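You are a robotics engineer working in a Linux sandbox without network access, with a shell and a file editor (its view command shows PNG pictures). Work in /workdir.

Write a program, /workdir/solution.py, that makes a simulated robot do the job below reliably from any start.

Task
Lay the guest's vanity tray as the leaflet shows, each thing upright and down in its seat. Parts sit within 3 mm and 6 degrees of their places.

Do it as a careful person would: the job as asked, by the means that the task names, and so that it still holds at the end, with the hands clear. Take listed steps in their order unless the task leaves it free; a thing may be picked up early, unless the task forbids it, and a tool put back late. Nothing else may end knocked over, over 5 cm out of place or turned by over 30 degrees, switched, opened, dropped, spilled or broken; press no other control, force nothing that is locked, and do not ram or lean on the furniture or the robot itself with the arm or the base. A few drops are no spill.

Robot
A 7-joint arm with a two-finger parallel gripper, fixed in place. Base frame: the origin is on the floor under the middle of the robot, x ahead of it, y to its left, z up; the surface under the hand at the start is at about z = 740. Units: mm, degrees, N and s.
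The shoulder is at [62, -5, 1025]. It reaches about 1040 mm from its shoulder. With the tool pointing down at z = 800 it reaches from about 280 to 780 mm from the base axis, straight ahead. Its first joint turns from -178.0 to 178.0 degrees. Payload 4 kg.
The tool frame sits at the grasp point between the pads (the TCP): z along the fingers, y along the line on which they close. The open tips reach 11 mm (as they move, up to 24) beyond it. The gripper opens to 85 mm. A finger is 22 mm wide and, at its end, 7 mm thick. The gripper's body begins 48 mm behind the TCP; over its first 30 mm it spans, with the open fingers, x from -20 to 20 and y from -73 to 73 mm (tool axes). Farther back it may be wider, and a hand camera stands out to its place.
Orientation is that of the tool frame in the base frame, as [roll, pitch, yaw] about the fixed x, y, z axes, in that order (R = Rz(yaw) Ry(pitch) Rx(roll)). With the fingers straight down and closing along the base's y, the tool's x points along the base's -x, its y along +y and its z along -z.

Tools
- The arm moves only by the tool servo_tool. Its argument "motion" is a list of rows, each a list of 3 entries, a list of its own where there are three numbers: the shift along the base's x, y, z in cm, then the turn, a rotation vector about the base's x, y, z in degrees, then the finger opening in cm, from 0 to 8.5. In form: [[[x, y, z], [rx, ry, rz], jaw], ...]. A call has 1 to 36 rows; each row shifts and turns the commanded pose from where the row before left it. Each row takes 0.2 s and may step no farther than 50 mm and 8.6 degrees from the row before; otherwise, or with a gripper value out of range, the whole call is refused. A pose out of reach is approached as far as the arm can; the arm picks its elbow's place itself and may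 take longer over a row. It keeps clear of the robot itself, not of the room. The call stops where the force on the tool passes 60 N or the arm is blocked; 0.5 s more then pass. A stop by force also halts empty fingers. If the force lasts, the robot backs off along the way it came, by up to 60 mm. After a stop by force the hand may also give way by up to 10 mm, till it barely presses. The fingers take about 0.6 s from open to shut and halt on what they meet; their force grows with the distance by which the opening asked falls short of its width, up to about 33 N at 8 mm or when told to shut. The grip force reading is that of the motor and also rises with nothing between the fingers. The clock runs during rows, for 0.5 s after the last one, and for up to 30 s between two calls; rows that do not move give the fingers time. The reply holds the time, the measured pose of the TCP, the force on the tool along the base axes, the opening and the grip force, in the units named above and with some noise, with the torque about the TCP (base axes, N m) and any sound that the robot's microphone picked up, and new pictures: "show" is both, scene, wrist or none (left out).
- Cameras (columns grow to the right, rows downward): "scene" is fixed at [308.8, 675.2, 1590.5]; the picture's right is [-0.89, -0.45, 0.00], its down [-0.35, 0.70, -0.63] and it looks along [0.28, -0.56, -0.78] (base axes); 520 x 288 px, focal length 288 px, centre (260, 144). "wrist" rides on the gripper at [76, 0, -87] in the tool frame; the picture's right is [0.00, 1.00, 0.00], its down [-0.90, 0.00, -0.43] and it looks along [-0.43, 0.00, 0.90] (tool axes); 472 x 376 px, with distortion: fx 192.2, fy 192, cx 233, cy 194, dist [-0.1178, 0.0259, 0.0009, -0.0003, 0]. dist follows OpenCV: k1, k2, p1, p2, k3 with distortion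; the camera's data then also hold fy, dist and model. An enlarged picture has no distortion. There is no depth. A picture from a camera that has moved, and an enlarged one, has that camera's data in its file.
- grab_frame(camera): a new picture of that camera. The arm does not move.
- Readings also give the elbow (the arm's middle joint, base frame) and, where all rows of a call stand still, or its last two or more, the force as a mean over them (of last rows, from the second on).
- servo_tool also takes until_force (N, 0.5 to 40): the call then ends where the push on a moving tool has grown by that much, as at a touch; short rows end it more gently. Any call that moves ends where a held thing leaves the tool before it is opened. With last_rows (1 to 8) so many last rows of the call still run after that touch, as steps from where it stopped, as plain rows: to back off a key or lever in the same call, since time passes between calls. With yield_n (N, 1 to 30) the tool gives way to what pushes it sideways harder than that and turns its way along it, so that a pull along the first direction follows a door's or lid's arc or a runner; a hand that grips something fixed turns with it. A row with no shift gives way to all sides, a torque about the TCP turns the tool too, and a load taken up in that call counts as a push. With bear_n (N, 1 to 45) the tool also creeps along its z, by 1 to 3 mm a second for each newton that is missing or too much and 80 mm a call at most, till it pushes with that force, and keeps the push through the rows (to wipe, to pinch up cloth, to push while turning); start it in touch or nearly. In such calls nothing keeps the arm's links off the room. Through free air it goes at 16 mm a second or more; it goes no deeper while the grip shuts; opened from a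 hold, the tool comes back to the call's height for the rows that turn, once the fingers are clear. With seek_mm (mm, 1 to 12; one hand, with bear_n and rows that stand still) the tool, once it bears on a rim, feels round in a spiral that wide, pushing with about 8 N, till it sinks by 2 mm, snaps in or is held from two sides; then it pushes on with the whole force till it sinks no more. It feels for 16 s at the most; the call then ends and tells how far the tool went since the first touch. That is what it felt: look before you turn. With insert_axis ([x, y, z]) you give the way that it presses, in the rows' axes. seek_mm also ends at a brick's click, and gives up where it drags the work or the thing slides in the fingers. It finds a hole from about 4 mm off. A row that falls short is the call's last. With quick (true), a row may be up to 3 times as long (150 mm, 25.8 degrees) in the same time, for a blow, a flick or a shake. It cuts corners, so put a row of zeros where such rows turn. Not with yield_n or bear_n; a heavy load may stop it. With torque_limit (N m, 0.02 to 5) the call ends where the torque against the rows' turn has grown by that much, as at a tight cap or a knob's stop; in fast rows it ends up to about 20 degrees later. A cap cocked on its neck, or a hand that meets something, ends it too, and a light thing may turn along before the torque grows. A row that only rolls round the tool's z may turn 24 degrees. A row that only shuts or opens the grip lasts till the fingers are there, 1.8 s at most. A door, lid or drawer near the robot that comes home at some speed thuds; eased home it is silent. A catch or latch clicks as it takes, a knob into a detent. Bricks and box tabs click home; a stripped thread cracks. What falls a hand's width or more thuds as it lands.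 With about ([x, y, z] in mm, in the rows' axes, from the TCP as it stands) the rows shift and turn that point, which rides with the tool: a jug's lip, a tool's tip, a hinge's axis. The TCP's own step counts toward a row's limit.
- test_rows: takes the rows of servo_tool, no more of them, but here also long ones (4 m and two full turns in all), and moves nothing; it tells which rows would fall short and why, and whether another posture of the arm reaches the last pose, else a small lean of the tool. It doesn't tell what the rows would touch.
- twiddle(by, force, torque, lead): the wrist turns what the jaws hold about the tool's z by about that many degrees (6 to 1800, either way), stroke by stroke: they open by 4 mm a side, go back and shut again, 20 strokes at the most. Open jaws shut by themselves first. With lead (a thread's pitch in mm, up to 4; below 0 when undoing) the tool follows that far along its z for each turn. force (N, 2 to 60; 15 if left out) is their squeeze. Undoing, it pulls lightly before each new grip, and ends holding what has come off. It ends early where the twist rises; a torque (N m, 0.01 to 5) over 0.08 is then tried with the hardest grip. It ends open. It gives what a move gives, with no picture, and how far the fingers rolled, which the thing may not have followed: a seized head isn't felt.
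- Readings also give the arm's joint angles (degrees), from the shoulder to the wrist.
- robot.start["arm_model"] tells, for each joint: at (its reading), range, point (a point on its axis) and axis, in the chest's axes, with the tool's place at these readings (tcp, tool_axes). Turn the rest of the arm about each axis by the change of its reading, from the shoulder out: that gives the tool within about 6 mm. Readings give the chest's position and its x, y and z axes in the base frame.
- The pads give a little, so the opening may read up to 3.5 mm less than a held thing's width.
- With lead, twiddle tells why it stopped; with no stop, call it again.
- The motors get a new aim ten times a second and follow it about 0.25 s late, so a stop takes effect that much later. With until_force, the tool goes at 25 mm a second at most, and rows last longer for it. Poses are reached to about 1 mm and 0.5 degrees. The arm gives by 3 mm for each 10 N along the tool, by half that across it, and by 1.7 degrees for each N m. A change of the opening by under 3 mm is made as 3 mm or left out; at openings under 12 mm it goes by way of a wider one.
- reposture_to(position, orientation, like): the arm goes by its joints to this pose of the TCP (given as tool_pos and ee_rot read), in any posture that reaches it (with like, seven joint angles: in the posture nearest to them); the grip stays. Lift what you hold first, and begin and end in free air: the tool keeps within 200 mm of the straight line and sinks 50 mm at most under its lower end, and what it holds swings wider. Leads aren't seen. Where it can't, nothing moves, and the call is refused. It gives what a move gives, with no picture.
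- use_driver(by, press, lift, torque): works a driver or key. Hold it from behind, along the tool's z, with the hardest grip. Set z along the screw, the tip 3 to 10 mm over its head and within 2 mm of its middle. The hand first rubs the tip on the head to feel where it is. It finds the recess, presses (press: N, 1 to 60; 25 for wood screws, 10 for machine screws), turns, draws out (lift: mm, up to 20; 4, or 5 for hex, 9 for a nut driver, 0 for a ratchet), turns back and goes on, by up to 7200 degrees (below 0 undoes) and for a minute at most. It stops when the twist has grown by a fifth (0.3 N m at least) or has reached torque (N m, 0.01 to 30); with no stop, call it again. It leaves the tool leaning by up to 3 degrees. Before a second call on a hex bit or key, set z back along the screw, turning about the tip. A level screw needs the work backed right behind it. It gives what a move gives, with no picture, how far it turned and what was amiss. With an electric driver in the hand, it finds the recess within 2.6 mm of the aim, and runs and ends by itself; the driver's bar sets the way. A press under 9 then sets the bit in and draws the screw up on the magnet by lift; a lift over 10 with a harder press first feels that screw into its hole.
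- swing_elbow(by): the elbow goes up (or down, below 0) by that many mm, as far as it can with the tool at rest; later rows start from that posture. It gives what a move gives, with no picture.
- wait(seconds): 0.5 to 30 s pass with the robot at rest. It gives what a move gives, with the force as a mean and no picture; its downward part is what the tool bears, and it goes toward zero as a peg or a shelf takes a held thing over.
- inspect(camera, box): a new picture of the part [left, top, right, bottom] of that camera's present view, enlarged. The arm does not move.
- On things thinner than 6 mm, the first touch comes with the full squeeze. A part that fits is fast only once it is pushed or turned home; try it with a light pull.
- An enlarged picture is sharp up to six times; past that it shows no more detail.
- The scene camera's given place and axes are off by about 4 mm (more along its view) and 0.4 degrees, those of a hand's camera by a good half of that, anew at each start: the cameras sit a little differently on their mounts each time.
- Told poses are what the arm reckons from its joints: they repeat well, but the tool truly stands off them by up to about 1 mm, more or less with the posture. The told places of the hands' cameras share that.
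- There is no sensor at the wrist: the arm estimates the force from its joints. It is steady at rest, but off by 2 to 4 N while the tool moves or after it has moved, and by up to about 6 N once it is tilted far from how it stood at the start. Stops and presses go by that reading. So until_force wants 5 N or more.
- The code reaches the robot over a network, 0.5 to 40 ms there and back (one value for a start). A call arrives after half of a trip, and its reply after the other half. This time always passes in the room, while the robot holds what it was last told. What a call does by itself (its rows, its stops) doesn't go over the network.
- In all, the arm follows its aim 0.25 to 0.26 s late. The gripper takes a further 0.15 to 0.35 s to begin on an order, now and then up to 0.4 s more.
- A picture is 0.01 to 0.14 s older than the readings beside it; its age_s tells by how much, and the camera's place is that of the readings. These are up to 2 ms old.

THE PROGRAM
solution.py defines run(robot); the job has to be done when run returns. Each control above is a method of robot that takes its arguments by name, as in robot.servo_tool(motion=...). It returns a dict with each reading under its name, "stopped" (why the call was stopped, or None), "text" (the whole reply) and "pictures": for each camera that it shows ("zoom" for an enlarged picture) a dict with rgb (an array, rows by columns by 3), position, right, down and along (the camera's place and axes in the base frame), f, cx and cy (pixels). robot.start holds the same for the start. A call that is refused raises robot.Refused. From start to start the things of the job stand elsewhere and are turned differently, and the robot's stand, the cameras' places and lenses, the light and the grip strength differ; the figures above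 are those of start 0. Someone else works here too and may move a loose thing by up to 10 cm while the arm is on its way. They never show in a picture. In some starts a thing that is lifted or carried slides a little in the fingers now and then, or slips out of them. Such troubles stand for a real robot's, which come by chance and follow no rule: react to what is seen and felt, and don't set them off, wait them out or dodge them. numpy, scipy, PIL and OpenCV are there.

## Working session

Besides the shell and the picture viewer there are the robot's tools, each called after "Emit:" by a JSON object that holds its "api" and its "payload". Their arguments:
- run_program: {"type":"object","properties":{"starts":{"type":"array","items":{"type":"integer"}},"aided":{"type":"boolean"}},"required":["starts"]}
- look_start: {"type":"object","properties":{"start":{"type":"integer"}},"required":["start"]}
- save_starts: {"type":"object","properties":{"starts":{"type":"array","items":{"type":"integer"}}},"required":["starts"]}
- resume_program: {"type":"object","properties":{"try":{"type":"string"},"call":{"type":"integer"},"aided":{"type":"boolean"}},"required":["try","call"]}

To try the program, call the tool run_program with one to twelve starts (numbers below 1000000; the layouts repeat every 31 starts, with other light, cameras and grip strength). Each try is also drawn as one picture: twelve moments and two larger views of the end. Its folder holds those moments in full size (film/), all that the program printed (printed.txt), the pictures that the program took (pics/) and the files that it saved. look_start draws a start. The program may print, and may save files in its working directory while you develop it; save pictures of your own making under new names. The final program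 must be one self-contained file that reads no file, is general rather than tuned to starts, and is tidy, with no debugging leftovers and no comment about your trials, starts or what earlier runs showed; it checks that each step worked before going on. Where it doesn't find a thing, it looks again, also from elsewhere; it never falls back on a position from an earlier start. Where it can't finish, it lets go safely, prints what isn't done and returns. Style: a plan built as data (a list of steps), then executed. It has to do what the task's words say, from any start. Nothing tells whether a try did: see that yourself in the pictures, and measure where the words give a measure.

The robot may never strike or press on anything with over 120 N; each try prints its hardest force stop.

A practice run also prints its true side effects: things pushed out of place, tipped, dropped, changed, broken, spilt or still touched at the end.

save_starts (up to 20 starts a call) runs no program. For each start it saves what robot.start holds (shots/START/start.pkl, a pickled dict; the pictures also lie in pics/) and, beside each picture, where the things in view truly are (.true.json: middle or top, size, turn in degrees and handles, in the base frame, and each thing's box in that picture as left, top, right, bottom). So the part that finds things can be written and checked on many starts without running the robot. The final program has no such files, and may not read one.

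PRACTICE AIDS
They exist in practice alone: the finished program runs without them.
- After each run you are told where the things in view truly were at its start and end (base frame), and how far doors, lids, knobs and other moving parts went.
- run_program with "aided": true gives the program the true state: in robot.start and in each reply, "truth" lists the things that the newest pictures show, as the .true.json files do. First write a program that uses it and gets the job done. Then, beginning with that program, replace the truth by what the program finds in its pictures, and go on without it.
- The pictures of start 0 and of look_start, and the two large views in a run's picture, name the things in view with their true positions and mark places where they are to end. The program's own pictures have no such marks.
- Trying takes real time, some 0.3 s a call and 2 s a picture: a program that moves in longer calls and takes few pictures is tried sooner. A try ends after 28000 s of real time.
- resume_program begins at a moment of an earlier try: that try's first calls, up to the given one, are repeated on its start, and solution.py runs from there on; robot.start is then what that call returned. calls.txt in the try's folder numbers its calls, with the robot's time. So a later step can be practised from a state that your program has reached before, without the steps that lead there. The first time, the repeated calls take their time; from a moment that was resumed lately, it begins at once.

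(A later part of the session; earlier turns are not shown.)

```bash
cd /workdir && cat dev/m6_job.py
```

```text
# ---------------------------------------------------------------- choosing a grasp

@dataclass
class Grasp:
    grip: np.ndarray    # the hand's pose in the part's frame
    width: float        # the part's width between the fingers
    opening: float      # the opening on the way down
    target: np.ndarray  # the part's pose when it is let go


def seat_grip(step, heading, lean):
    """The hand's pose in the frame of a part that is to go into its seat."""
    axes = tool_axes(heading, lean)
    back = min((THINGS[step.part].height - step.tips) / 2, 15)
    height = step.tips + 11 * abs(axes[2, 0]) - back * axes[2, 2]
    return pose(height * UP - (tip_reach(step.width) - back) * axes[:, 2], axes)


def crowding(world, hand, opening, but):
    """The cost of bringing the hand straight down to a pose."""
    if not in_reach(hand) or not in_reach(at_height(hand, TRAVEL_Z)):
        return np.inf
    points, margins = hand_points(opening)
    points = carry(hand, points)
    gap = (world.room(np.vstack([points + rise * UP for rise in (0, 15, 35, 60)]), but) - np.tile(margins, 4)).min()
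    return max(6 - gap, 0) + 20 * max(-gap, 0) + abs(twist(hand)) / 60 + max(abs(twist(hand)) - 100, 0) / 10


def best_opening(world, hand, width, but):
    """The cost of taking a part with the hand at this pose, and the opening for it."""
    return min((crowding(world, hand, min(width + extra, 85), but) + (24 - extra) / 5, min(width + extra, 85))
               for extra in (24, 12))


def grasp_for_seat(world, step):
    """The grasp with the most room at both ends, the least lean and the best view of the seat; None if none will do."""
    thing, place = THINGS[step.part], world.places[step.part]
    headings = (step.across - 90, step.across + 90) if thing.period else range(0, 360, 15)
    seat = world.seat_of(step)
    foot = carry(seat, Solid.ring(thing.solids[0].outline, 8)[0] + (step.depth + 1) * UP)
    screens = {name: p for name, p in world.places.items() if name not in (step.part, step.base)}
    options = []
    for lean in (0, 5, 10, 15, 20, 25, 30, 35, -10, -20):
        takes, puts = [], []
        for heading in headings:
            grip = seat_grip(step, heading, lean)
            takes.append((*best_opening(world, place @ grip, step.width, [step.part]), heading))
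            hidden = hidden_from((seat @ grip @ world.mount)[:3, 3], foot, screens).mean()
            puts.append((crowding(world, seat @ grip, step.width + 8, [step.part, step.base]) + 15 * hidden, heading))
        (take_cost, opening, heading), (put_cost, put_heading) = min(takes), min(puts)
        grasp = Grasp(seat_grip(step, heading, lean), step.width, opening, world.seat_of(step, put_heading - heading))
        options.append((take_cost + put_cost + abs(lean) / 3, grasp))
    cost, grasp = min(options, key=lambda pair: pair[0])
    return grasp if cost < 60 else None


def resting_place(world, name, grip, width, tilts):
    """The cost and the pose of the best free spot for a part in this grip; `tilts` gives each tilt its cost."""
    thing, options = THINGS[name], [(np.inf, None)]
    source = (world.places[name] if name in world.places else world.arm.hand)[:3, 3]
    lean = np.degrees(np.arctan2(grip[2, 0], -grip[2, 2]))
    for (x, y, z), border in world.spots:
        bother = np.hypot(x - source[0], y - source[1]) / 100 + abs(np.hypot(x, y) - 560) / 30
        bother += 4 * sum(np.hypot(x - point[0], y - point[1]) < 60 for point in world.tried)
        if z == TABLE_Z and not thing.period:
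            bother += 3 + max(170 - inset(world.table, np.array([x, y])), 0) / 10     # it might roll off
        for tilt, penalty in tilts.items():
            for turned in range(-135, 136, 45) if abs(wrap(lean + tilt)) <= 75 else ():
                axes = tool_axes(bearing(flat(x, y, z)) + turned, lean + tilt) @ grip[:3, :3].T
                target = thing.resting(x, y, z, axes)
                cost = penalty + bother + abs(wrap(lean + tilt)) / 10 + 5 * unit(target[:2, 3]) @ axes[:2, 2]
                cost += 20 * np.any(thing.solids[0].distance(carry(inverse(target), border)) < 5)
                if cost < options[-1][0] and world.room(carry(target, thing.hull) + 15 * UP, [name]).min() > 10:
                    cost += crowding(world, target @ grip, min(width + 12, 85), [name])
                    if cost < options[-1][0]:
                        options.append((cost, target))
    return options[-1]


def grips_round(thing, headings):
    """Grips on a part from all sides, each with its width, its depth, and the cost of each tilt at release."""
    holds = [(solid, (solid.z0 + solid.z1) / 2) for solid in thing.solids[-2:]]
    holds += [(solid, solid.z1 - 8) for solid in thing.solids if solid.z1 - solid.z0 > 60 and solid.hole is None]
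    for (solid, height), heading in product(holds, headings):
        centre, width = height * UP, 2 * np.broadcast_to(solid.outline, 2)[int(heading % 180 == 0)]
        steady = [tilt for tilt in (15, 30, 45, 60) if tilt < 0.75 * thing.tipping(heading)]
        tilts = {0: 0, 90: 45, -90: 45, **{side * tilt: 10 + tilt / 2 for tilt in steady for side in (1, -1)}}
        for lean in range(-180, 180, 15) if width < 82 else ():
            axes = tool_axes(heading, lean)
            body = (thing.hull - centre) @ axes
            behind = -body[(np.abs(body[:, 0]) < 20) & (np.abs(body[:, 1]) > width / 2 - 5), 2].min(initial=0)
            for back in (14, 9, 5, 2, -width / 12):
                grip = pose(centre - (tip_reach(width) - back) * axes[:, 2], axes)
                fingers = carry(grip, hand_points(width)[0])
                if behind + back < FINGER_LENGTH and all(other is solid or other.distance(fingers).min() > 1
                                                         for other in thing.solids):
                    yield grip, width, back, tilts


def grasp_for_table(world, name):
    """A grasp that takes a part from wherever it lies to a free spot, upright or a step nearer to that."""
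    thing, place = THINGS[name], world.places[name]
    takes = []
    for grip, width, back, tilts in grips_round(thing, range(0, 360, 90 if thing.period or tilt_of(place) > 10 else 30)):
        hand = place @ grip
        _, slope, steepness = hand[2, :3]
        if steepness < -0.45 and abs(slope) < 0.65 and lowest_tip(hand, width) > world.ledges.get(name, 0):
            cost, opening = best_opening(world, hand, width, [])
            cost += crowding(world, hand, width, [name]) + (14 - back) + 10 * (1 + steepness) + 150 / width
            takes.append((cost, opening, grip, width, tilts))
    options = [(160, None)]
    for take_cost, opening, grip, width, tilts in sorted(takes, key=lambda take: take[0]):
        if take_cost < options[-1][0]:
            cost, target = resting_place(world, name, grip, width, tilts)
            if take_cost + cost < options[-1][0]:
                options.append((take_cost + cost, Grasp(grip, width, opening, target)))
    return options[-1][1]


def grasp_by_edges(world, name):
    """A grasp across the long edges of a thin part that lies on its face."""
    place, middle = world.places[name], world.middle_of(name)
    options = [(60, None)]
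    for side in (1, -1):
        axes = tool_axes(yaw_of(place) + 90 - 90 * side, side * np.degrees(np.arcsin(place[2, 0])))
        body = (carry(place, THINGS[name].hull) - middle) @ axes
        width = np.ptp(body[:, 1])
        hand = pose(middle + (body[:, 2].max() - 1 - tip_reach(width)) * axes[:, 2], axes)
        cost, opening = best_opening(world, hand, width, [name])
        if cost < options[-1][0]:
            options.append((cost, Grasp(inverse(place) @ hand, width, opening, None)))
    return options[-1][1]


# ---------------------------------------------------------------- the job

THIN = 10.0     # a part thinner than this shows the camera only its edge, and hides how it slides in the fingers


class Job:
    def __init__(self, robot):
        self.arm = Arm(robot)
        self.world = World(robot, self.arm)
        self.part = None        # the part that was taken last
        self.unchecked = False  # whether a part has been taken since the whole tray was checked

    def approach(self, name, grasp):
        """Brings the open fingers down round a part, looking again on the way; tells whether it stayed in its place."""
        arm, world, planned = self.arm, self.world, self.world.places[name]
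        hand = planned @ grasp.grip
        clear = carry(planned, THINGS[name].hull)[:, 2].max() - lowest_tip(hand, grasp.opening) + 8
        arm.withdraw()
        arm.jaw = grasp.opening
        for rise in (max(TRAVEL_Z - hand[2, 3], clear), clear):
            hand = world.places[name] @ grasp.grip
            arm.go(at_height(hand, hand[2, 3] + rise))
            before = world.middle_of(name)
            world.sight(name)
            change = inverse(planned) @ world.places[name]
            if np.linalg.norm(change[:3, 3]) > 14 or np.linalg.norm(rotvec(change[:3, :3])) > 12:
                return False
        if np.linalg.norm(world.middle_of(name) - before) > 3:
            return False
        hand = world.places[name] @ grasp.grip
        if arm.miss(shifted(hand, clear * UP)) > 2.5:
            arm.go(shifted(hand, clear * UP), 10)
        if arm.glide(hand, 5, until_force=8) and arm.miss(hand) > 3:
            world.bumps += list(carry(arm.hand, hand_points(arm.opening)[0][:18]))
            world.vague.add(name)
            raise Mishap(f"the fingers met something on the way to the {name}")
        return True

    def take(self, name, grasp):
        """Closes the fingers, which centre and square the part, and checks that they hold it."""
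        arm, world = self.arm, self.world
        arm.grip(grasp.width - 10)
        if arm.opening > grasp.width + 2:
            world.ledges[name] = min(lowest_tip(arm.hand, arm.opening) + 6, RIM_Z)
        if not -4.5 < arm.opening - grasp.width <= 2:
            world.vague.add(name)
            raise Mishap(f"the fingers did not close on the {name}")
        off = inverse(world.places.pop(name) @ grasp.grip) @ arm.hand
        self.part, arm.held = name, inverse(grasp.grip @ pose(off[:3, 3] * [1, 0, 1], turn(0, rotvec(off[:3, :3])[1], 0)))
        world.laid.pop(name, None)
        world.bumps, world.ledges = [], {}
        self.unchecked = True

    def carry_over(self, goal, least):
        """Carries the held part to at least so far above a pose of the hand, and no higher than it must."""
        arm = self.arm
        points = np.vstack([carry(arm.held, THINGS[self.part].hull), hand_points(arm.opening)[0]])
        lowest = max(arm.hand[2, 3] + 25, goal[2, 3] + least)
        for z in [lowest, *np.arange(lowest + 8, 1000, 8)]:
            start, end = at_height(arm.aim, z), at_height(goal, z)
            at = arm.way(start, end)[0]
            if all(self.world.room(carry(at(share), points)).min() > 18 for share in np.linspace(0, 1, 40)):
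                break
        arm.go(start, 15)
        arm.go(end, 28)

    def let_go(self):
        """Opens the fingers and draws them up clear of the part."""
        arm = self.arm
        place, arm.held = arm.hand @ arm.held, None
        self.world.places[self.part] = place
        arm.grip(arm.opening + 10)
        if arm.opening > arm.jaw + 2:
            arm.grip(arm.opening + 10)
        top = carry(place, THINGS[self.part].hull)[:, 2].max()
        arm.rise_to(arm.hand[2, 3] + top - lowest_tip(arm.hand, arm.opening) + 15, 12)
        arm.jaw = 85.0

    def set_down(self, target):
        """Sets the held part down on a free spot."""
        arm = self.arm
        goal = target @ inverse(arm.held)
        self.world.tried.append(target[:3, 3])
        try:
            self.carry_over(goal, 25)
            arm.go(shifted(goal, 15 * UP), 12, until_force=10)
        except Mishap:
            self.world.tried += 10 * [target[:3, 3]]
            raise
        arm.press(goal, 6)
        if arm.opening < THIN:
            self.let_sink(goal)
        self.let_go()
        self.world.vague.add(self.part)

    def free_hand(self):
        """Gets rid of what the fingers hold without dropping it, and lifts the hand."""
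        arm = self.arm
        if arm.held is not None:
            arm.withdraw()
            grip = inverse(arm.held)
            target = resting_place(self.world, self.part, grip, arm.opening, {0: 0, 90: 45, -90: 45})[1]
            if target is None:
                arm.glide(shifted(arm.aim, (TABLE_Z - arm.aim[2, 3]) * UP), 5, until_force=8)
                self.let_go()
                self.world.vague.add(self.part)
            else:
                self.set_down(target)
        elif arm.hand[2, 3] < TRAVEL_Z - 20:
            arm.grip(max(arm.opening + 10, arm.jaw))
        arm.withdraw()
        arm.jaw = 85.0

    def tip_over(self, step):
        """Changes from a thin part's edges to its faces: the fingers point upward, and it falls onto the lower one."""
        arm, by_edges = self.arm, self.arm.held
        outward, axes = flat(0, 0, 0, bearing(arm.hand)), tool_axes(-90 if by_edges[1, 2] * by_edges[2, 2] > 0 else 90)
        hanging = outward @ pose((560, 0, 1020), axes)
        arm.rise_to(TRAVEL_Z, 15)
        arm.go(hanging, 28, within_mm=10)
        arm.go(outward @ pose((780, 0, 1100), turn(0, -115, 0) @ axes), 15, within_mm=10)
        arm.held = None
        arm.grip(arm.opening + 8)
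        arm.grip(0)
        if arm.opening > step.width / 2:
            arm.held = inverse(pose(tip_reach(step.width) * UP, tool_axes(0))) if arm.opening < THIN else by_edges
        arm.go(hanging, 15, within_mm=10)

    def measure_held(self, picture, taken):
        """Measures how the part sits in the fingers: as it was taken, slid down, or slid and turned."""
        name, hand = self.part, self.arm.hand
        guesses = [(0, (1.2, 0.6, 0.6, 0, 0, 0.3), 0), (4, (3, 0.6, 5, 0, 0, 0.3), 0.03), (8, (4, 1, 6, 1, 6, 1), 0.15)]
        if self.arm.opening < THIN:
            guesses = [(0, (0, 0.6, 0, 0, 0, 0.5), 0)]
        fits = [(fit_edges([picture], name, shifted(hand @ taken, -slid * UP), spread, self.world.places, hand), doubt)
                for slid, spread, doubt in guesses]
        fit = max(fits, key=lambda pair: pair[0].score - pair[1])[0]
        if fit.quality < 0.4:
            raise Mishap(f"the {name} does not show in the fingers")
        self.arm.held = inverse(hand) @ fit.pose

    def aim(self, step, taken):
        """Measures the held part and the tray in one picture; gives the hand's pose that seats the part."""
        arm, world, thing = self.arm, self.world, THINGS[step.part]
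        both = [carry(place, thing.hull) for place in (arm.hand @ arm.held, world.seat_of(step))]
        picture = world.look_at(np.vstack(both), 40)
        self.measure_held(picture, taken)
        world.places[step.part] = arm.hand @ arm.held
        there = world.measure(picture, TRAY, 2) or world.measure(picture, TRAY, 6)
        yaw = yaw_of(inverse(world.seat_of(step)) @ world.places.pop(step.part))
        if not there:
            raise Mishap("the tray is gone from its place")
        return world.seat_of(step, np.round(yaw / thing.period) * thing.period if thing.period else yaw) @ inverse(arm.held)

    def line_up(self, step, taken):
        """Hovers just over the seat till the held part is in line with it; gives the hand's pose that seats the part."""
        arm, goal = self.arm, self.aim(step, taken)
        for _ in range(3):
            arm.glide(shifted(goal, (step.depth + (10 if step.width < THIN else 5)) * UP), 5, until_force=10)
            goal = self.aim(step, taken)
            if arm.miss(shifted(goal, (arm.hand - goal)[2, 3] * UP)) < 1.2:
                break
        return goal

    def put(self, step, grasp):
        """Brings the held part over its seat, lines it up, and lowers it till it is down."""
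        arm, taken = self.arm, self.arm.held
        self.carry_over(grasp.target @ inverse(taken), step.depth + 14)
        for attempt in range(4):
            goal = self.line_up(step, taken)
            tips = carry(goal, hand_points(arm.opening)[0][:18])
            spare = min((rise for rise in np.arange(0, 9, 0.5) if self.world.room(tips + rise * UP).min() > 1), default=9)
            if spare:
                arm.glide(shifted(goal, spare * UP), 2.5, until_force=8)
            else:
                arm.press(goal, 8)
            if (arm.hand - goal)[2, 3] > spare + 2:
                goal = self.aim(step, taken)
                short = (arm.hand - goal)[2, 3] - spare
                if 2 < short < step.depth - 2:
                    arm.press(shifted(arm.aim, -short * UP), 15)
                elif short > 2 and attempt:
                    arm.feel_in(10)
            short = (arm.hand - goal)[2, 3] - spare
            if short < (step.depth - 3 if step.width < THIN or step.tight or attempt == 3 else 2.2):
                if spare > 2:
                    self.let_sink(goal)
                return
            arm.rise_to(goal[2, 3] + step.depth + 8, 5)
        raise Mishap(f"the {step.part} does not go into its seat")

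    def let_sink(self, goal):
        """Lets a part drop the last bit between the fingers, and squares it with a second pinch."""
        arm = self.arm
        seat, width, arm.held = goal @ arm.held, arm.opening, None
        arm.grip(width + 6)
        arm.grip(width - 3)
        arm.held = inverse(arm.hand) @ seat

    def tamp(self, step):
        """Presses a part home with the shut finger tips."""
        arm = self.arm
        arm.grip(0)
        top = carry(self.world.seat_of(step), THINGS[step.part].height * UP)
        goal = shifted(arm.aim, top - carry(arm.aim, tip_reach(0) * UP))
        arm.go(shifted(goal, 10 * UP), 10)
        arm.glide(shifted(goal, 2 * UP), 4, until_force=10)
        arm.press(shifted(goal, -3 * UP), 40, inward=4)
        arm.rise_to(goal[2, 3] + 15)
        arm.jaw = 85.0

    def centre(self, step, released):
        """While a part sits off the middle of a roomy seat, pinches it, slides it there, and looks again."""
        arm, world = self.arm, self.world
        for _ in range(3):
            seat = world.seat_of(step)
            off = (world.places.get(step.part, seat) - seat)[:3, 3]
            if step.play < 2 or abs(off[2]) > 1 or not 1.2 < np.linalg.norm(off) < 5:
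                return
            arm.jaw = step.width + 10
            arm.go(at_height(released, TRAVEL_Z))
            arm.go(shifted(released, 20 * UP), 20)
            if arm.glide(released, 5, until_force=8) and arm.miss(released) > 3:
                raise Mishap(f"the fingers met something on the way to the {step.part}")
            arm.grip(step.width - 3)
            arm.glide(shifted(arm.aim, -off), until_force=8)
            released = arm.aim
            arm.grip(step.width + 10)
            arm.rise_to(released[2, 3] + 25, 12)
            arm.jaw = 85.0
            world.review([step])

    def move_aside(self, name):
        """Works a part toward standing upright on a free spot; tells whether there is room to take it."""
        world = self.world
        if name in world.vague:
            world.trace(name)
        on_its_face = STEPS[name].width < THIN and abs(world.places[name][2, 1]) > 0.64
        grasp = grasp_by_edges(world, name) if on_its_face else grasp_for_table(world, name)
        if grasp and self.approach(name, grasp):
            self.take(name, grasp)
            if on_its_face:
                self.tip_over(STEPS[name])
                self.free_hand()
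            else:
                self.set_down(grasp.target)
        elif grasp:
            world.vague.add(name)
        return grasp is not None

    def lay(self, step):
        """Works on a step: stands its part up or makes room for it if need be, seats it, and checks."""
        world, name = self.world, step.part
        for _ in range(8):
            if name not in world.places:
                raise Mishap(f"the {name} does not show")
            if name in world.vague:
                world.trace(name)
                if world.accept(step):
                    return
            grasp = grasp_for_seat(world, step) if world.stands(name) else None
            if grasp is None:
                if not any(self.move_aside(part) for part in [name, *world.neighbours(name)]):
                    world.vague.add(name)
                    raise Mishap(f"there is no room to take the {name}")
            elif self.approach(name, grasp):
                self.take(name, grasp)
                self.put(step, grasp)
                released = self.arm.aim
                self.let_go()
                if step.tight:
                    self.tamp(step)
                world.laid[name] = inverse(world.places[TRAY]) @ world.places[name]
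                world.review([step])
                self.centre(step, released)
                if name in world.laid:
                    return
        raise Mishap(f"the {name} could not be seated")

    def attempt(self, action, *arguments):
        """Runs an action, and tells whether it went without a mishap."""
        try:
            action(*arguments)
        except (Mishap, self.arm.robot.Refused, LookupError, ValueError, cv2.error) as mishap:
            print(f"Trouble: {mishap}.")
            return False
        return True

    def afresh(self, action):
        """Runs an action with the hand free, a few times if need be; tells whether it worked."""
        return any(self.attempt(self.free_hand) and self.attempt(action) for _ in range(5))


def run(robot):
    job = Job(robot)
    world, tries = job.world, dict.fromkeys(STEPS, 7)
    ready = job.afresh(world.survey)
    while ready:
        due = next((step for step in PLAN if step.part not in world.laid), None)
        if due and tries[due.part]:
            tries[due.part] -= 1
            worked = job.attempt(job.lay, due)
        elif job.unchecked:
            job.unchecked = False
            worked = job.attempt(world.review, [step for step in PLAN if step.part in world.laid])
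        else:
            break
        ready = worked or job.afresh(world.take_stock)
    job.afresh(job.arm.park)
    undone = [step.part for step in PLAN if step.part not in world.laid]
    print(f"Not laid: {', '.join(undone)}." if undone else "The tray is laid.")
```

```bash
cd /workdir && cat dev/m4_arm.py dev/m5_world.py
```

```text
# ---------------------------------------------------------------- moving

SHOULDER = np.array([60.0, 0.0, 1025.0])
UPPER_ARM, FOREARM, HAND_LENGTH = 420.8, 314.3, 309.5
TRAVEL_Z = 905.0        # the empty hand clears everything on the table at this height


def tool_axes(heading, lean=0.0):
    """Fingers down with the camera toward the heading, and leaning to point that way."""
    return turn(0, 0, heading) @ turn(0, -lean, 0) @ np.diag([1.0, -1.0, -1.0])


def bearing(hand):
    return np.degrees(np.arctan2(hand[1, 3], hand[0, 3] - SHOULDER[0]))


def twist(hand):
    """How far the last joint is turned at this pose, roughly."""
    x, y = hand[:3, 0], hand[:3, 1]
    return wrap(np.degrees(np.arctan2(x[1] + y[0], x[0] - y[1])) - bearing(hand))


def in_reach(hand):
    wrist = hand[:3, 3] - HAND_LENGTH * hand[:3, 2] - SHOULDER
    span = np.linalg.norm(wrist)
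    if not 330 < span < 712 or np.hypot(wrist[0], wrist[1]) < 170 or abs(twist(hand)) > 140:
        return False
    dip = np.arccos((span ** 2 + FOREARM ** 2 - UPPER_ARM ** 2) / (2 * span * FOREARM))
    forearm = np.cos(dip) * unit(wrist) - np.sin(dip) * unit(UP - wrist * wrist[2] / span ** 2)
    return forearm @ hand[:3, 2] > np.cos(np.radians(108))


def at_height(hand, z):
    """The pose above this one at height z, drawn toward the robot if that brings it into reach."""
    high = shifted(hand, (z - hand[2, 3]) * UP)
    inward = turn(0, 0, bearing(hand)) @ [-1, 0, 0]
    return next(filter(in_reach, (shifted(high, pull * inward) for pull in range(0, 41, 5))), high)


class Arm:
    def __init__(self, robot):
        self.robot = robot
        self.jaw = 85.0
        self.held = None    # the pose of what is held, in the tool frame
        self.read(robot.start)
        self.aim = self.hand

    def read(self, reply):
        self.hand = pose(reply["tool_pos"], Rotation.from_euler("xyz", reply["ee_rot"], degrees=True).as_matrix())
        self.opening, self.joints = reply["opening"], reply["joint angles"]
        self.force = np.linalg.norm(reply["force"])
        return reply["stopped"]

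    def send(self, poses, **options):
        """Commands the hand through poses; tells why it was stopped, if it was."""
        rows = [[((b - a)[:3, 3] / 10).tolist(), rotvec(b[:3, :3] @ a[:3, :3].T).tolist(), self.jaw / 10]
                for a, b in zip([self.aim] + poses, poses)]
        for first in range(0, len(rows), 36):
            stopped = self.read(self.robot.servo_tool(motion=rows[first:first + 36], **options))
            if stopped:
                break
        # Rows count from the commanded pose, which the hand meets only to a millimetre.
        self.aim = self.hand if stopped or self.miss(poses[-1]) > 2.5 else self.way(poses[-1], self.hand)[0](0.25)
        if self.held is not None and (self.opening < self.jaw + 1.5 or "left the tool" in (stopped or "")):
            self.held = None
            raise Mishap("the part slipped out of the fingers")
        return stopped

    def way(self, start, goal):
        """A straight way as a function of the share gone, and the turn on it; it never winds the last joint up."""
        wound = twist(start) if abs(twist(start)) < 150 else self.joints[6] + wrap(twist(start) - self.joints[6])
        swing = twist(goal) + bearing(goal) - wound - bearing(start)
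        rest = rotvec(turn(0, 0, -swing) @ goal[:3, :3] @ start[:3, :3].T)

        def at(share):
            return pose(start[:3, 3] + share * (goal - start)[:3, 3],
                        turn(0, 0, share * swing) @ turn(*(share * rest)) @ start[:3, :3])
        return at, abs(swing) + np.linalg.norm(rest)

    def glide(self, goal, stride=40.0, **options):
        """Moves straight to a pose with a soft start and end, by `stride` mm a row at most."""
        at, angle = self.way(self.aim, goal)
        need = max(np.linalg.norm((goal - self.aim)[:3, 3]) / stride, angle / 7.5)
        paces = [1.0]
        while sum(paces) / max(paces) < need or (len(paces) < 3 and need > 0.3):
            count = len(paces) + 1
            paces = [min(i + 1, count - i, 3) for i in range(count)]
        return self.send([at(share) for share in np.cumsum(paces) / sum(paces)], **options)

    def miss(self, goal):
        return max(np.linalg.norm((goal - self.hand)[:3, 3]), np.linalg.norm(rotvec(goal[:3, :3] @ self.hand[:3, :3].T)))

    def go(self, goal, stride=40.0, within_mm=2.0, **options):
        """Moves to a pose, and checks that it got there."""
        for _ in range(3):
            if self.glide(goal, stride, **options) or self.force > 14:
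                raise Mishap("the arm met something on its way")
            if self.miss(goal) < within_mm:
                return
        if self.miss(goal) > 3:
            raise Mishap("the arm does not get where it should")

    def rise_to(self, z, stride=25.0):
        if self.hand[2, 3] < z - 2:
            self.go(at_height(self.aim, z), stride, within_mm=3)

    def withdraw(self):
        """Lifts the hand over everything, and straightens the arm if it has drifted into a twisted posture."""
        if max(abs(self.joints[2]), abs(self.joints[4])) > 70 or self.joints[5] < 0:
            self.glide(at_height(self.aim, max(self.aim[2, 3], TRAVEL_Z + 90)), 25)
            heading = bearing(self.hand)
            self.read(self.robot.reposture_to(position=(turn(0, 0, heading) @ [520, 0, 1020]).tolist(),
                                              orientation=[180, 0, heading], like=[heading, 25, 0, 80, 0, 75, 0]))
            self.aim = self.hand
        self.rise_to(TRAVEL_Z)

    def park(self):
        """Takes the hand well clear of the table."""
        heading = bearing(self.hand)
        self.go(pose(turn(0, 0, heading) @ [500, 0, 1020], tool_axes(heading)), within_mm=10)

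    def press(self, goal, force, inward=0.0):
        """Lowers the hand to a pose and beyond till it meets that force, then eases off.

        Under a heavy load the arm gives outward; `inward` makes up for that.
        """
        beyond = shifted(goal, turn(0, 0, bearing(goal)) @ [-inward, 0, -1 - 0.6 * force])
        if not self.glide(beyond, 2.5, until_force=force):
            self.aim = beyond
            self.send([shifted(goal, (self.hand - goal)[2, 3] * UP)])

    def feel_in(self, force):
        """Feels round for the seat on whose rim the held part bears, and pushes the part in."""
        self.send([self.aim] * 4, bear_n=force, seek_mm=2.5, insert_axis=[0, 0, -1])

    def grip(self, opening):
        self.jaw = float(np.clip(opening, 0, 85))
        self.send([self.aim])


# ---------------------------------------------------------------- knowing what stands where

SURVEY = [(520, azimuth) for azimuth in (-20, 10, 40)]
WIDER_SURVEY = [(600, -35), (600, 55), (400, 55), (400, 10), (400, -35), (650, 10)]
LEAFLET_SURVEY = [(680, 10, 70), (680, -15, 70), (680, 35, 70)]
WIDE_BOX = [63, 40, 403, 310]
FOUND, FAINT = 1.2, 1.0     # the merit from which a thing counts as spotted, at once and as a last resort
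WRONG_COLOUR = -0.6         # the colour match below which a thing is not there


def ahead(points):
    return (points[..., 0] > 500) & (np.linalg.norm(points[..., :2], axis=-1) < 1250)


class World:
    """The poses of the things, and the looks that keep them up to date."""

    def __init__(self, robot, arm):
        self.robot, self.arm = robot, arm
        self.scene, self.wrist = (Camera(name, robot.start["pictures"][name]) for name in ("scene", "wrist"))
        self.mount = inverse(arm.hand) @ self.picture_of(self.wrist, self.wrist.lens).told
        self.table = np.zeros((0, 2))   # the table top's outline
        self.places = {}        # name: pose
        self.laid = {}          # name: pose in the tray's frame, of the parts that are in their seats
        self.vague = set()      # parts that have fallen or sit askew, and are yet to be measured
        self.spots = []         # free, level places to set a part down
        self.tried = []         # points where a part has been set down
        self.bumps = []         # points where a finger met something unseen
        self.ledges = {}        # name: the height below which the fingers pinch something else along with that part

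    def note(self, name, place):
        self.places[name] = place
        if name == TRAY:
            self.places.update({part: place @ local for part, local in self.laid.items()})

    def middle_of(self, name):
        return carry(self.places[name], THINGS[name].middle)

    def stands(self, name):
        """Whether a part is known to stand upright on the table or on a tray's floor."""
        return name not in self.vague and tilt_of(self.places[name]) < 1 and self.places[name][2, 3] < TABLE_Z + 8

    def has_seat(self, step):
        """Whether what a part goes into is in its place."""
        return step.base == TRAY or step.base in self.laid

    def seat_of(self, step, yaw=0.0):
        return self.places[step.base] @ flat(*step.seat, yaw)

    def room(self, points, but=()):
        """How far points are from the floor and from the known things but some."""
        floor, gaps = FLOORS["slate"], [np.linalg.norm(points - bump, axis=1) - 5 for bump in self.bumps]
        for name, place in self.places.items():
            thing, local = THINGS[name], carry(inverse(place), points)
            beyond = np.linalg.norm(local - thing.middle, axis=1).min() - thing.radius
            if name in STEPS and beyond < 5:
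                floor = np.clip(carry(place, thing.hull)[:, 2].min(), TABLE_Z, floor)
            if name not in but and beyond < 60:
                gaps += [solid.distance(local) - (20 if name == LEAFLET else 0) for solid in thing.solids]
        return np.min(gaps + [points[:, 2] - floor], 0)

    def neighbours(self, name):
        """The parts within a finger's reach of this one that have nothing in them, the nearest first."""
        hull, gaps = carry(self.places[name], THINGS[name].hull), {}
        for other in set(STEPS) & set(self.places) - {name} - {STEPS[part].base for part in self.laid}:
            local = carry(inverse(self.places[other]), hull)
            gaps[other] = min(solid.distance(local).min() for solid in THINGS[other].solids)
        return sorted((other for other in gaps if gaps[other] < 40), key=gaps.get)

    # -------- pictures

    def picture_of(self, camera, data):
        return Picture(camera, data, self.arm.hand, self.arm.opening)

    def zoom(self, camera, box):
        return self.picture_of(camera, self.robot.inspect(camera=camera.name, box=box)["pictures"]["zoom"])

    def look_at(self, points, margin=30.0):
        """A picture from the hand that takes in these points."""
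        lens, local = self.wrist.lens, carry(inverse(self.arm.hand @ self.mount), points)
        depth = np.maximum(local[:, 2:], 30)
        pixels = np.vstack([[lens["cx"], lens["cy"]] + lens["f"] * (local[:, :2] + m) / depth for m in (-margin, margin)])
        size = np.array(lens["rgb"].shape[1::-1])
        half = size * np.clip((np.ptp(pixels, axis=0) / size).max(), 0.36, 0.74) / 2
        middle = np.clip((pixels.min(0) + pixels.max(0)) / 2, half + 20, size - half - 20)
        return self.zoom(self.wrist, [int(v) for v in (*(middle - half), *(middle + half))])

    def look_at_thing(self, name, margin=30.0):
        return self.look_at(carry(self.places[name], THINGS[name].hull), margin)

    def view_from(self, radius, azimuth, lean=20):
        self.arm.withdraw()
        self.arm.go(pose(turn(0, 0, azimuth) @ [radius, 0, 1020], tool_axes(azimuth, lean)), 45, within_mm=10)
        picture = self.zoom(self.wrist, WIDE_BOX)
        self.table = table_outline(picture, self.table)
        return picture

    def views_of(self, name, twists, margin, slants=(0,)):
        """Pictures of a thing from several sides, beginning with the nearest; a slant makes the view flatter."""
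        self.arm.withdraw()
        middle, pictures = self.middle_of(name), []
        outward = turn(0, 0, bearing(pose(middle)))
        for turned in sorted(twists, reverse=bool(twist(self.arm.hand) > 0)):
            for slant, lean in product(slants, range(0, 51, 5)):
                axes = outward @ turn(0, -lean, 0) @ tool_axes(turned)
                back, lens = -axes @ turn(0, -slant, 0) @ self.mount[:3, 2], axes @ self.mount[:3, 3]
                hand = pose(middle + back * (TRAVEL_Z + lens[2] - middle[2]) / back[2] - lens, axes)
                if in_reach(hand) and self.room(carry(hand, hand_points(85)[0])).min() > 15:
                    self.arm.go(hand, within_mm=10)
                    pictures.append(self.look_at_thing(name, margin))
                    break
        if len(pictures) < 2:
            raise Mishap(f"the {name} cannot be viewed from two sides")
        return pictures

    # -------- searching

    def spot_all(self, pictures, names, fallen=False, allowed=None, least=FOUND):
        """Finds those of these things that are missing, the surest first, so that no two take the same place."""
        def best(name):
            found = [pair for picture in pictures for pair in spot(
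                picture, name, self.places, allowed or (lambda points: inset(self.table, points) > 8), fallen)]
            return max(found, key=lambda pair: pair[0], default=(0.0, None))

        first = {name: best(name) for name in names if name not in self.places}
        for rank, name in enumerate(sorted(first, key=lambda name: -first[name][0])):
            merit, place = best(name) if rank else first[name]
            if merit > least:
                self.note(name, place)

    def search(self, pictures, names, fallen):
        """Looks for things in the pictures, and from elsewhere for those that do not show."""
        self.spot_all(pictures, names, fallen)
        for view in WIDER_SURVEY:
            if set(names) - set(self.places):
                pictures = pictures + [self.view_from(*view)]
                self.spot_all(pictures[-1:], names, fallen)
        self.spot_all(pictures, names, fallen, least=FAINT)

    def survey(self):
        """Finds the table, the leaflet, the tray and the parts, and learns how the hand's camera sits."""
        self.places = {}
        picture = self.picture_of(self.scene, self.scene.lens)
        self.table = table_outline(picture, self.table)
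        self.spot_all([picture], [LEAFLET], allowed=ahead)
        pictures = [self.view_from(*view) for view in SURVEY]
        for view in LEAFLET_SURVEY:
            if LEAFLET not in self.places:
                self.spot_all([self.view_from(*view)], [LEAFLET], allowed=ahead)
        self.search(pictures, [TRAY] + [step.part for step in PLAN], False)
        if TRAY not in self.places:
            raise Mishap("the tray does not show")
        self.spots = free_spots(pictures)
        self.note(TRAY, calibrate(self.views_of(TRAY, (-80, 0, 80), 15), self.places[TRAY], self.places))

    def take_stock(self):
        """After a mishap, finds out anew where everything is."""
        pictures = [self.view_from(*view) for view in SURVEY]
        if TRAY not in self.places or not any(self.measure(picture, TRAY, 5) for picture in pictures):
            for name in [TRAY, *self.laid]:
                self.places.pop(name, None)
            self.search(pictures, [TRAY], False)
            if TRAY not in self.places:
                raise Mishap("the tray does not show")
        self.spots = free_spots(pictures)
        for name in set(self.places) - {TRAY, LEAFLET} - set(self.laid) - self.vague:
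            nearest = min(pictures, key=lambda p: np.linalg.norm(p.project(self.middle_of(name)) - p.centre))
            if not self.measure(nearest, name, 4):
                del self.places[name]
        self.review([step for step in PLAN if step.part in self.laid or step.part not in self.places])
        missing = [step.part for step in PLAN if step.part not in self.places]
        self.search(pictures, missing, True)
        self.vague.update(missing)

    # -------- measuring

    def measure(self, picture, name, spread, *rivals):
        """Measures a thing at rest near its known place, or near a rival that fits better; tells whether it is there."""
        round_one = not THINGS[name].period and tilt_of(self.places[name]) < 10
        turned = 0 if round_one else min(spread, 50 * spread / THINGS[name].radius)
        fits = [fit_edges([picture], name, place, (spread, spread, 0, 0, 0, turned), self.places)
                for place in (self.places[name], *rivals)]
        fit = max(fits, key=lambda fit: fit.score + 0.02 * (fit is fits[0]))
        match = colour_match([picture], name, fit.pose, self.places)
        there = match > WRONG_COLOUR and fit.quality > np.interp(match, [-0.3, 0.15], [0.7, 0.45])
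        if there:
            self.note(name, fit.pose)
        return there

    def floor_under(self, picture, name):
        """The height of what a part stands on, told by the colour round its foot."""
        place = self.places[name]
        ring = carry(place, Solid.ring(np.add(THINGS[name].solids[0].outline, 5), 3)[0])
        pixels = picture.project(ring[~picture.hidden(ring, self.places)])
        columns, rows = np.round(pixels[picture.inside(pixels)]).astype(int).T
        odds = {colour: picture.odds(colour)[rows, columns].sum() for colour in FLOORS}
        odds["slate"] *= 2
        return FLOORS[max(odds, key=odds.get)] if max(odds.values()) > 3 else place[2, 3]

    def sight(self, name):
        """Looks at a part again, and follows it if it has been moved."""
        picture, place = self.look_at_thing(name), self.places[name]
        # A part that has been slid along itself still meets most of its old edges; its colour shows the shift.
        votes = open_votes(picture, name, self.places)[0]
        rivals = [shifted(place, (seen - place)[:3, 3] * [1, 1, 0])
                  for _, seen in match_outlines(picture, name, votes, self.middle_of(name), [place[:3, :3]])]
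        if not self.measure(picture, name, 5, *rivals):
            before, stood = self.middle_of(name), self.stands(name)
            del self.places[name]
            picture = self.zoom(self.wrist, WIDE_BOX)
            self.spot_all([picture], [name], not stood, lambda points: np.linalg.norm(points - before, axis=-1) < 140)
            if name not in self.places:
                raise Mishap(f"the {name} is gone from its place")
        if self.stands(name):
            lift = self.floor_under(picture, name) - self.places[name][2, 3]
            if abs(lift) > 0.3:
                self.places[name] = shifted(self.places[name], lift * UP)
                self.measure(picture, name, 3)

    def trace(self, name):
        """Measures, from all sides, a part that may lie any way."""
        thing = THINGS[name]
        pictures = self.views_of(name, (-125, -45, 45, 125), 60)
        fit = fit_any_way(pictures, name, self.places[name], self.places)
        place = fit.pose
        if fit.quality < 0.5 or colour_match(pictures, name, place, self.places) < WRONG_COLOUR:
            del self.places[name]
            raise Mishap(f"the {name} cannot be made out")
        if thing.solids[0].hole is not None:
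            if abs(place[2, 2]) < 0.7:
                self.places[name] = place
                along = np.degrees(np.arctan2(place[1, 2], place[0, 2])) - bearing(place)
                pictures = self.views_of(name, np.clip(wrap(along + np.array([0, 180])), -125, 125), 30, (18, 9, 0))
            place = mouth_first(pictures, name, place, self.places)
        place = tidied(name, place)
        floor = min(FLOORS.values(), key=lambda z: abs(z - place[2, 3]))
        if tilt_of(place) < 3 and abs(floor - place[2, 3]) < 2.5:
            place = thing.resting(*carry(place, thing.middle)[:2], floor, turn(0, 0, yaw_of(place)))
        self.places[name] = place
        self.vague.discard(name)

    def review(self, steps):
        """Views the tray from three sides, and keeps as laid only those of these parts that are down in their seats."""
        pictures = self.views_of(TRAY, (-80, 0, 80), 25)
        spread = (3, 3, 0.7, 0.15, 0.15, 1)
        fits = [fit_edges([picture], TRAY, self.places[TRAY], spread, self.places) for picture in pictures]
        if min(fit.quality for fit in fits) < 0.4:
            raise Mishap("the tray is gone from its place")
        tray = np.mean([fit.pose for fit in fits], 0)
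        self.note(TRAY, flat(*tray[:2, 3], TABLE_Z, yaw_of(tray)))
        for picture, fit in zip(pictures, fits):
            picture.told = self.places[TRAY] @ inverse(fit.pose) @ picture.told
        for step in steps:
            covered = any(other.base == step.part and other.part in self.laid for other in PLAN)
            if not covered and not self.seated(pictures, step):
                self.laid.pop(step.part, None)
                self.vague.add(step.part)

    def seated(self, pictures, step):
        """Notes a part as laid if the pictures show it in its seat, and not rather above it."""
        name, thing = step.part, THINGS[step.part]
        if not self.has_seat(step):
            return False
        seat, turned = self.seat_of(step), 1 if thing.period else 0
        snug = fit_edges(pictures, name, seat, (step.play / 2, step.play / 2, 0, 0, 0, turned), self.places)
        free = fit_edges(pictures, name, shifted(seat, 3 * UP), (3, 3, 4, 4, 4, 2 * turned), self.places)
        if colour_match(pictures, name, snug.pose, self.places) < WRONG_COLOUR or max(snug.quality, free.quality) < 0.5:
            self.places.pop(name, None)
            return False
        raised = carry(free.pose - seat, thing.middle)[2] > 2.5 and free.count * free.score > 1.5 * snug.count * snug.score
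        self.places[name] = free.pose if raised or snug.quality < 0.5 else snug.pose
        return self.accept(step)

    def accept(self, step):
        """Notes a part as laid if its measured pose is that of its seat."""
        if not self.has_seat(step):
            return False
        seat, thing = self.seat_of(step), THINGS[step.part]
        off = inverse(seat) @ self.places[step.part]
        x, y, z = carry(off, thing.middle) - thing.middle
        turned = abs(wrap(yaw_of(off), thing.period)) if thing.period else 0
        if np.hypot(x, y) > 2.6 or z > 2.2 or max(tilt_of(off), turned) > 5:
            return False
        self.places[step.part] = seat @ flat(*np.clip([x, y], -step.play, step.play), 0, yaw_of(off))
        self.laid[step.part] = inverse(self.places[TRAY]) @ self.places[step.part]
        self.vague.discard(step.part)
        return True
```

```bash
cd /workdir && cat dev/m2_things.py; ls runs/033_start52; sed -n 130,156p runs/033_start52/calls.txt | cut -c1-330; cat dev/show.py; cat dev/build.sh
```

```text
# ---------------------------------------------------------------- the things and the plan

@dataclass
class Thing:
    """A shape with its origin in the middle of its foot."""
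    solids: list
    colours: dict       # how much each colour speaks for it
    period: float       # the turn about its own z after which it is the same; 0 if it is round
    ways: tuple = ()    # rotation vectors of the ways in which it can lie on its side

    @cached_property
    def hull(self):
        return np.vstack([solid.hull for solid in self.solids])

    @cached_property
    def core(self):
        """Points spread through its body."""
        return np.vstack([share * solid.hull + (1 - share) * solid.hull.mean(0)
                          for solid in self.solids for share in (0.5, 0.85)])

    @cached_property
    def height(self):
        return self.hull[:, 2].max()

    @cached_property
    def middle(self):
        return self.height / 2 * UP

    @cached_property
    def radius(self):
        return np.linalg.norm(self.hull - self.middle, axis=1).max()

    @cached_property
    def flip(self):
        """The turn that swaps its ends."""
        return pose(self.height * UP, turn(180, 0, 0))

    def tipping(self, heading):
        """The tilt toward a heading beyond which it falls over."""
        spread = (self.hull - self.hull.mean(0)) @ turn(0, 0, heading)
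        heights = [-(spread @ turn(0, tilt, 0)[2]).min() for tilt in range(0, 180, 2)]
        return 2 * np.argmax(np.diff(heights) < -0.05)

    def resting(self, x, y, z, axes):
        """Its pose with these axes, its middle over (x, y) and its lowest point at z."""
        middle = axes @ self.middle
        return pose((x - middle[0], y - middle[1], z - (self.hull @ axes[2]).min()), axes)


TRAY, LEAFLET = "vanity tray", "leaflet"
THINGS = {
    TRAY: Thing([Solid((101.8, 106.7), 0, 22, (95.2, 100.2), floor=6.4),
                 Solid((30.75, 43.75), 6.4, 14.4, (27.75, 40.75), lead=1.4, at=(-50, 51)),
                 Solid((36.75, 21.75), 6.4, 14.4, (33.75, 18.75), lead=1.4, at=(42, -56)),
                 Solid(17.25, 6.4, 17.8, 13.75, lead=0.9, at=(3, 51)),
                 Solid(28.25, 6.4, 17.8, 24.75, lead=0.9, at=(59, 51)),
                 Solid(32.25, 6.4, 17.8, 28.75, lead=0.9, at=(-50, -56)),
                 *[Solid((4, 2.7), 6.4, 22, at=(x, y)) for x in (-91, 91) for y in (-0.75, -13.25)]],
                {"wood": 1, "yellow": 0, "brown": 0.3, "teal": 0, "pink": 0, "pale": 0, "black": 0}, 360),
    LEAFLET: Thing([Solid((210, 1.5), 0, 300)], {"paper": 1, "pale": -0.3}, 360),
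    "divider strip": Thing([Solid((93.7, 2.7), 0, 35.8)], {"brown": 1}, 180, ((90, 0, 0),)),
    "soap rest": Thing([Solid((27.1, 40.1), 0, 23.5, (23.7, 37.3), floor=3)],
                       {"teal": 1, "pale": 0, "paper": 0.3, "slate": -0.5}, 180, ((90, 0, 0), (0, 90, 0))),
    "guest soap": Thing([Solid((21, 34), 0, 32, rounding=7.5)], {"yellow": 1}, 180, ((0, 90, 0), (90, 0, 0))),
    "lotion miniature": Thing([Solid(13.1, 0, 63.6, rounding=0.8), Solid(9.5, 65, 81.6, rounding=0.8)],
                              {"pink": 2, "pale": 0.4, "paper": 0.6}, 0, ((90, 0, 0),)),
    "cotton jar": Thing([Solid(23.9, 0, 71.7, 20.5, floor=6, lead=1)],
                        {"teal": 1, "yellow": -0.2, "black": 0}, 0, ((90, 0, 0),)),
    "jar stopper": Thing([Solid(19.8, 0, 8), Solid(24.4, 8, 14.4, rounding=1.2), Solid(8.1, 14.4, 29.5, rounding=2)],
                         {"brown": 1}, 0, ((135, 0, 0), (60, 0, 0))),
    "pumice stone": Thing([Solid((33.2, 18), 0, 27.6, rounding=5)], {"pale": 1, "paper": 1}, 180, ((90, 0, 0), (0, 90, 0))),
    "rinsing cup": Thing([Solid(28, 0, 84.6, 24.5, floor=6, lead=1)],
                         {"pale": 1, "paper": 1, "black": 0}, 0, ((90, 0, 0),)),
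}


@dataclass
class Step:
    """One picture of the leaflet."""
    part: str
    base: str           # what it is put into
    seat: tuple         # where its foot comes to stand, in the base's frame
    depth: float        # how far the seat's rim stands above that
    across: float       # the direction in the part's frame along which the fingers close
    width: float        # the part's width there
    tips: float         # how far above its foot the finger tips end
    play: float = 0.8   # how far it can shift in its seat
    tight: bool = False     # whether it has to be pressed home


PLAN = [
    Step("divider strip", TRAY, (0, -7, 6), depth=16, across=90, width=6, tips=10),
    Step("soap rest", TRAY, (-50, 51, 6), depth=8.5, across=0, width=54, tips=12.5),
    Step("guest soap", "soap rest", (0, 0, 4), depth=19.5, across=0, width=42, tips=15, play=2.7),
    Step("lotion miniature", TRAY, (3, 51, 6), depth=12, across=0, width=26, tips=38),
    Step("cotton jar", TRAY, (59, 51, 6), depth=12, across=0, width=48, tips=42),
    Step("jar stopper", "cotton jar", (0, 0, 64), depth=8, across=0, width=16, tips=16, tight=True),
    Step("pumice stone", TRAY, (42, -56, 6), depth=8.5, across=90, width=36, tips=11),
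    Step("rinsing cup", TRAY, (-50, -56, 6), depth=12, across=0, width=56, tips=54),
]
STEPS = {step.part: step for step in PLAN}


# ---------------------------------------------------------------- the hand's shape

FINGER_LENGTH = 46.0    # farther back from the tips, the links are in the way


def tip_reach(opening):
    """How far the finger tips reach beyond the TCP."""
    return np.sqrt(57.15 ** 2 - (opening / 2 - 5.5) ** 2) - 32.9


def hand_solids(opening):
    """What the hand hides from its camera, in the tool frame."""
    tip, half = tip_reach(opening), opening / 2
    solids = [Solid((30, 75), -100, -62)]
    for side in (-1, 1):
        solids += [Solid((11, 4), tip - 45, tip, at=(0, side * (half + 4))),
                   Solid((12, 5), tip - 45, tip - 17, at=(0, side * (half + 12))),
                   Solid((19, 14), -70, tip - 39, at=(0, side * (half + 15))),
                   Solid((19, 35), -70, tip - 52, at=(0, side * (min(half, 13) + 35)))]
    return solids


def hand_points(opening):
    """Points on the hand's skin in the tool frame, and the room that each should be given."""
    tip, half = tip_reach(opening), opening / 2
    found = []
    for back, thickness, wide, room in ((0, 7.5, 11, 1), (9, 7.5, 11, 1), (18, 12, 11, 2), (28, 15, 12, 3),
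                                        (38, 24, 19, 4), (50, 30, 20, 5)):
        found += [(x, side * (half + out), tip - back, room)
                  for x in (-wide, 0, wide) for side in (-1, 1) for out in (0, thickness / 2, thickness)]
    found += [(x, y, -48, 6) for x in (-20, 0, 20) for y in np.linspace(-73, 73, 11)]
    found += [(x, y, z, 8) for x in (-80, -60, -40, 40, 60, 78, 95) for y in (-18, 0, 18) for z in (-72, -110)]
    found += [(x, y, -150, 10) for x in (60, 85) for y in (-45, 0, 45)]
    found += [(47 * np.cos(a), 47 * np.sin(a), z, 10)
              for a in np.arange(12) * np.pi / 6 for z in (-75, -120, -170, -230, -310)]
    found = np.array(found)
    return found[:, :3], found[:, 3]


def lowest_tip(hand, opening):
    return carry(hand, hand_points(opening)[0])[:, 2].min()


calls.txt
film
film.png
pics
printed.txt
solution.py
130 234.2 s inspect
131 235.8 s servo_tool
132 235.8 s inspect
133 237.8 s servo_tool
134 239.0 s servo_tool
135 242.1 s servo_tool
136 245.8 s servo_tool
137 245.8 s inspect
138 247.9 s servo_tool
139 248.0 s inspect
140 250.4 s servo_tool
141 250.4 s inspect
142 253.1 s servo_tool
143 254.2 s servo_tool
144 255.6 s servo_tool
145 256.7 s servo_tool
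146 257.9 s servo_tool
147 259.0 s servo_tool
148 262.8 s servo_tool
149 263.5 s servo_tool
150 264.6 s servo_tool
151 265.9 s servo_tool
152 268.9 s servo_tool
153 268.9 s inspect
154 272.1 s servo_tool
155 272.1 s inspect
156 275.4 s servo_tool
from lib import *
import sys
# show.py k cols run:idx,idx ...   (r: raw)
k=float(sys.argv[1]); ims=[]
for a in sys.argv[3:]:
  run_,idx=a.split(':'); L=loadrun(run_)
  for i in idx.split(','):
    raw=i.endswith('r'); v=L[int(i.rstrip('r'))]; best={}
    for f in v['fits']:
        if f[0] not in best or f[2]>best[f[0]][2]+.04: best[f[0]]=f
    oth=dict(v['places']); oth.update({n:f[1] for n,f in best.items()})
    im=draw(v['P'],[] if raw else [(n,f[1]) for n,f in best.items()],oth,k=k)
    cv2.putText(im,run_[4:]+':'+i,(5,22),0,.7,(255,255,255),2); ims.append(im)
grid(ims,int(sys.argv[2]),'a.png')
cd /workdir/dev
cat m0_head.py m1_geo.py m2_things.py m3_vision.py m4_arm.py m5_world.py m6_job.py > ../solution.py
if [ "$1" != final ]; then cat hooks.py >> ../solution.py; fi
if [ "$1" = drops ]; then cat drops.py >> ../solution.py; echo "_DROP.update($2)" >> ../solution.py; fi
python3 -m py_compile ../solution.py && wc -l ../solution.py
```

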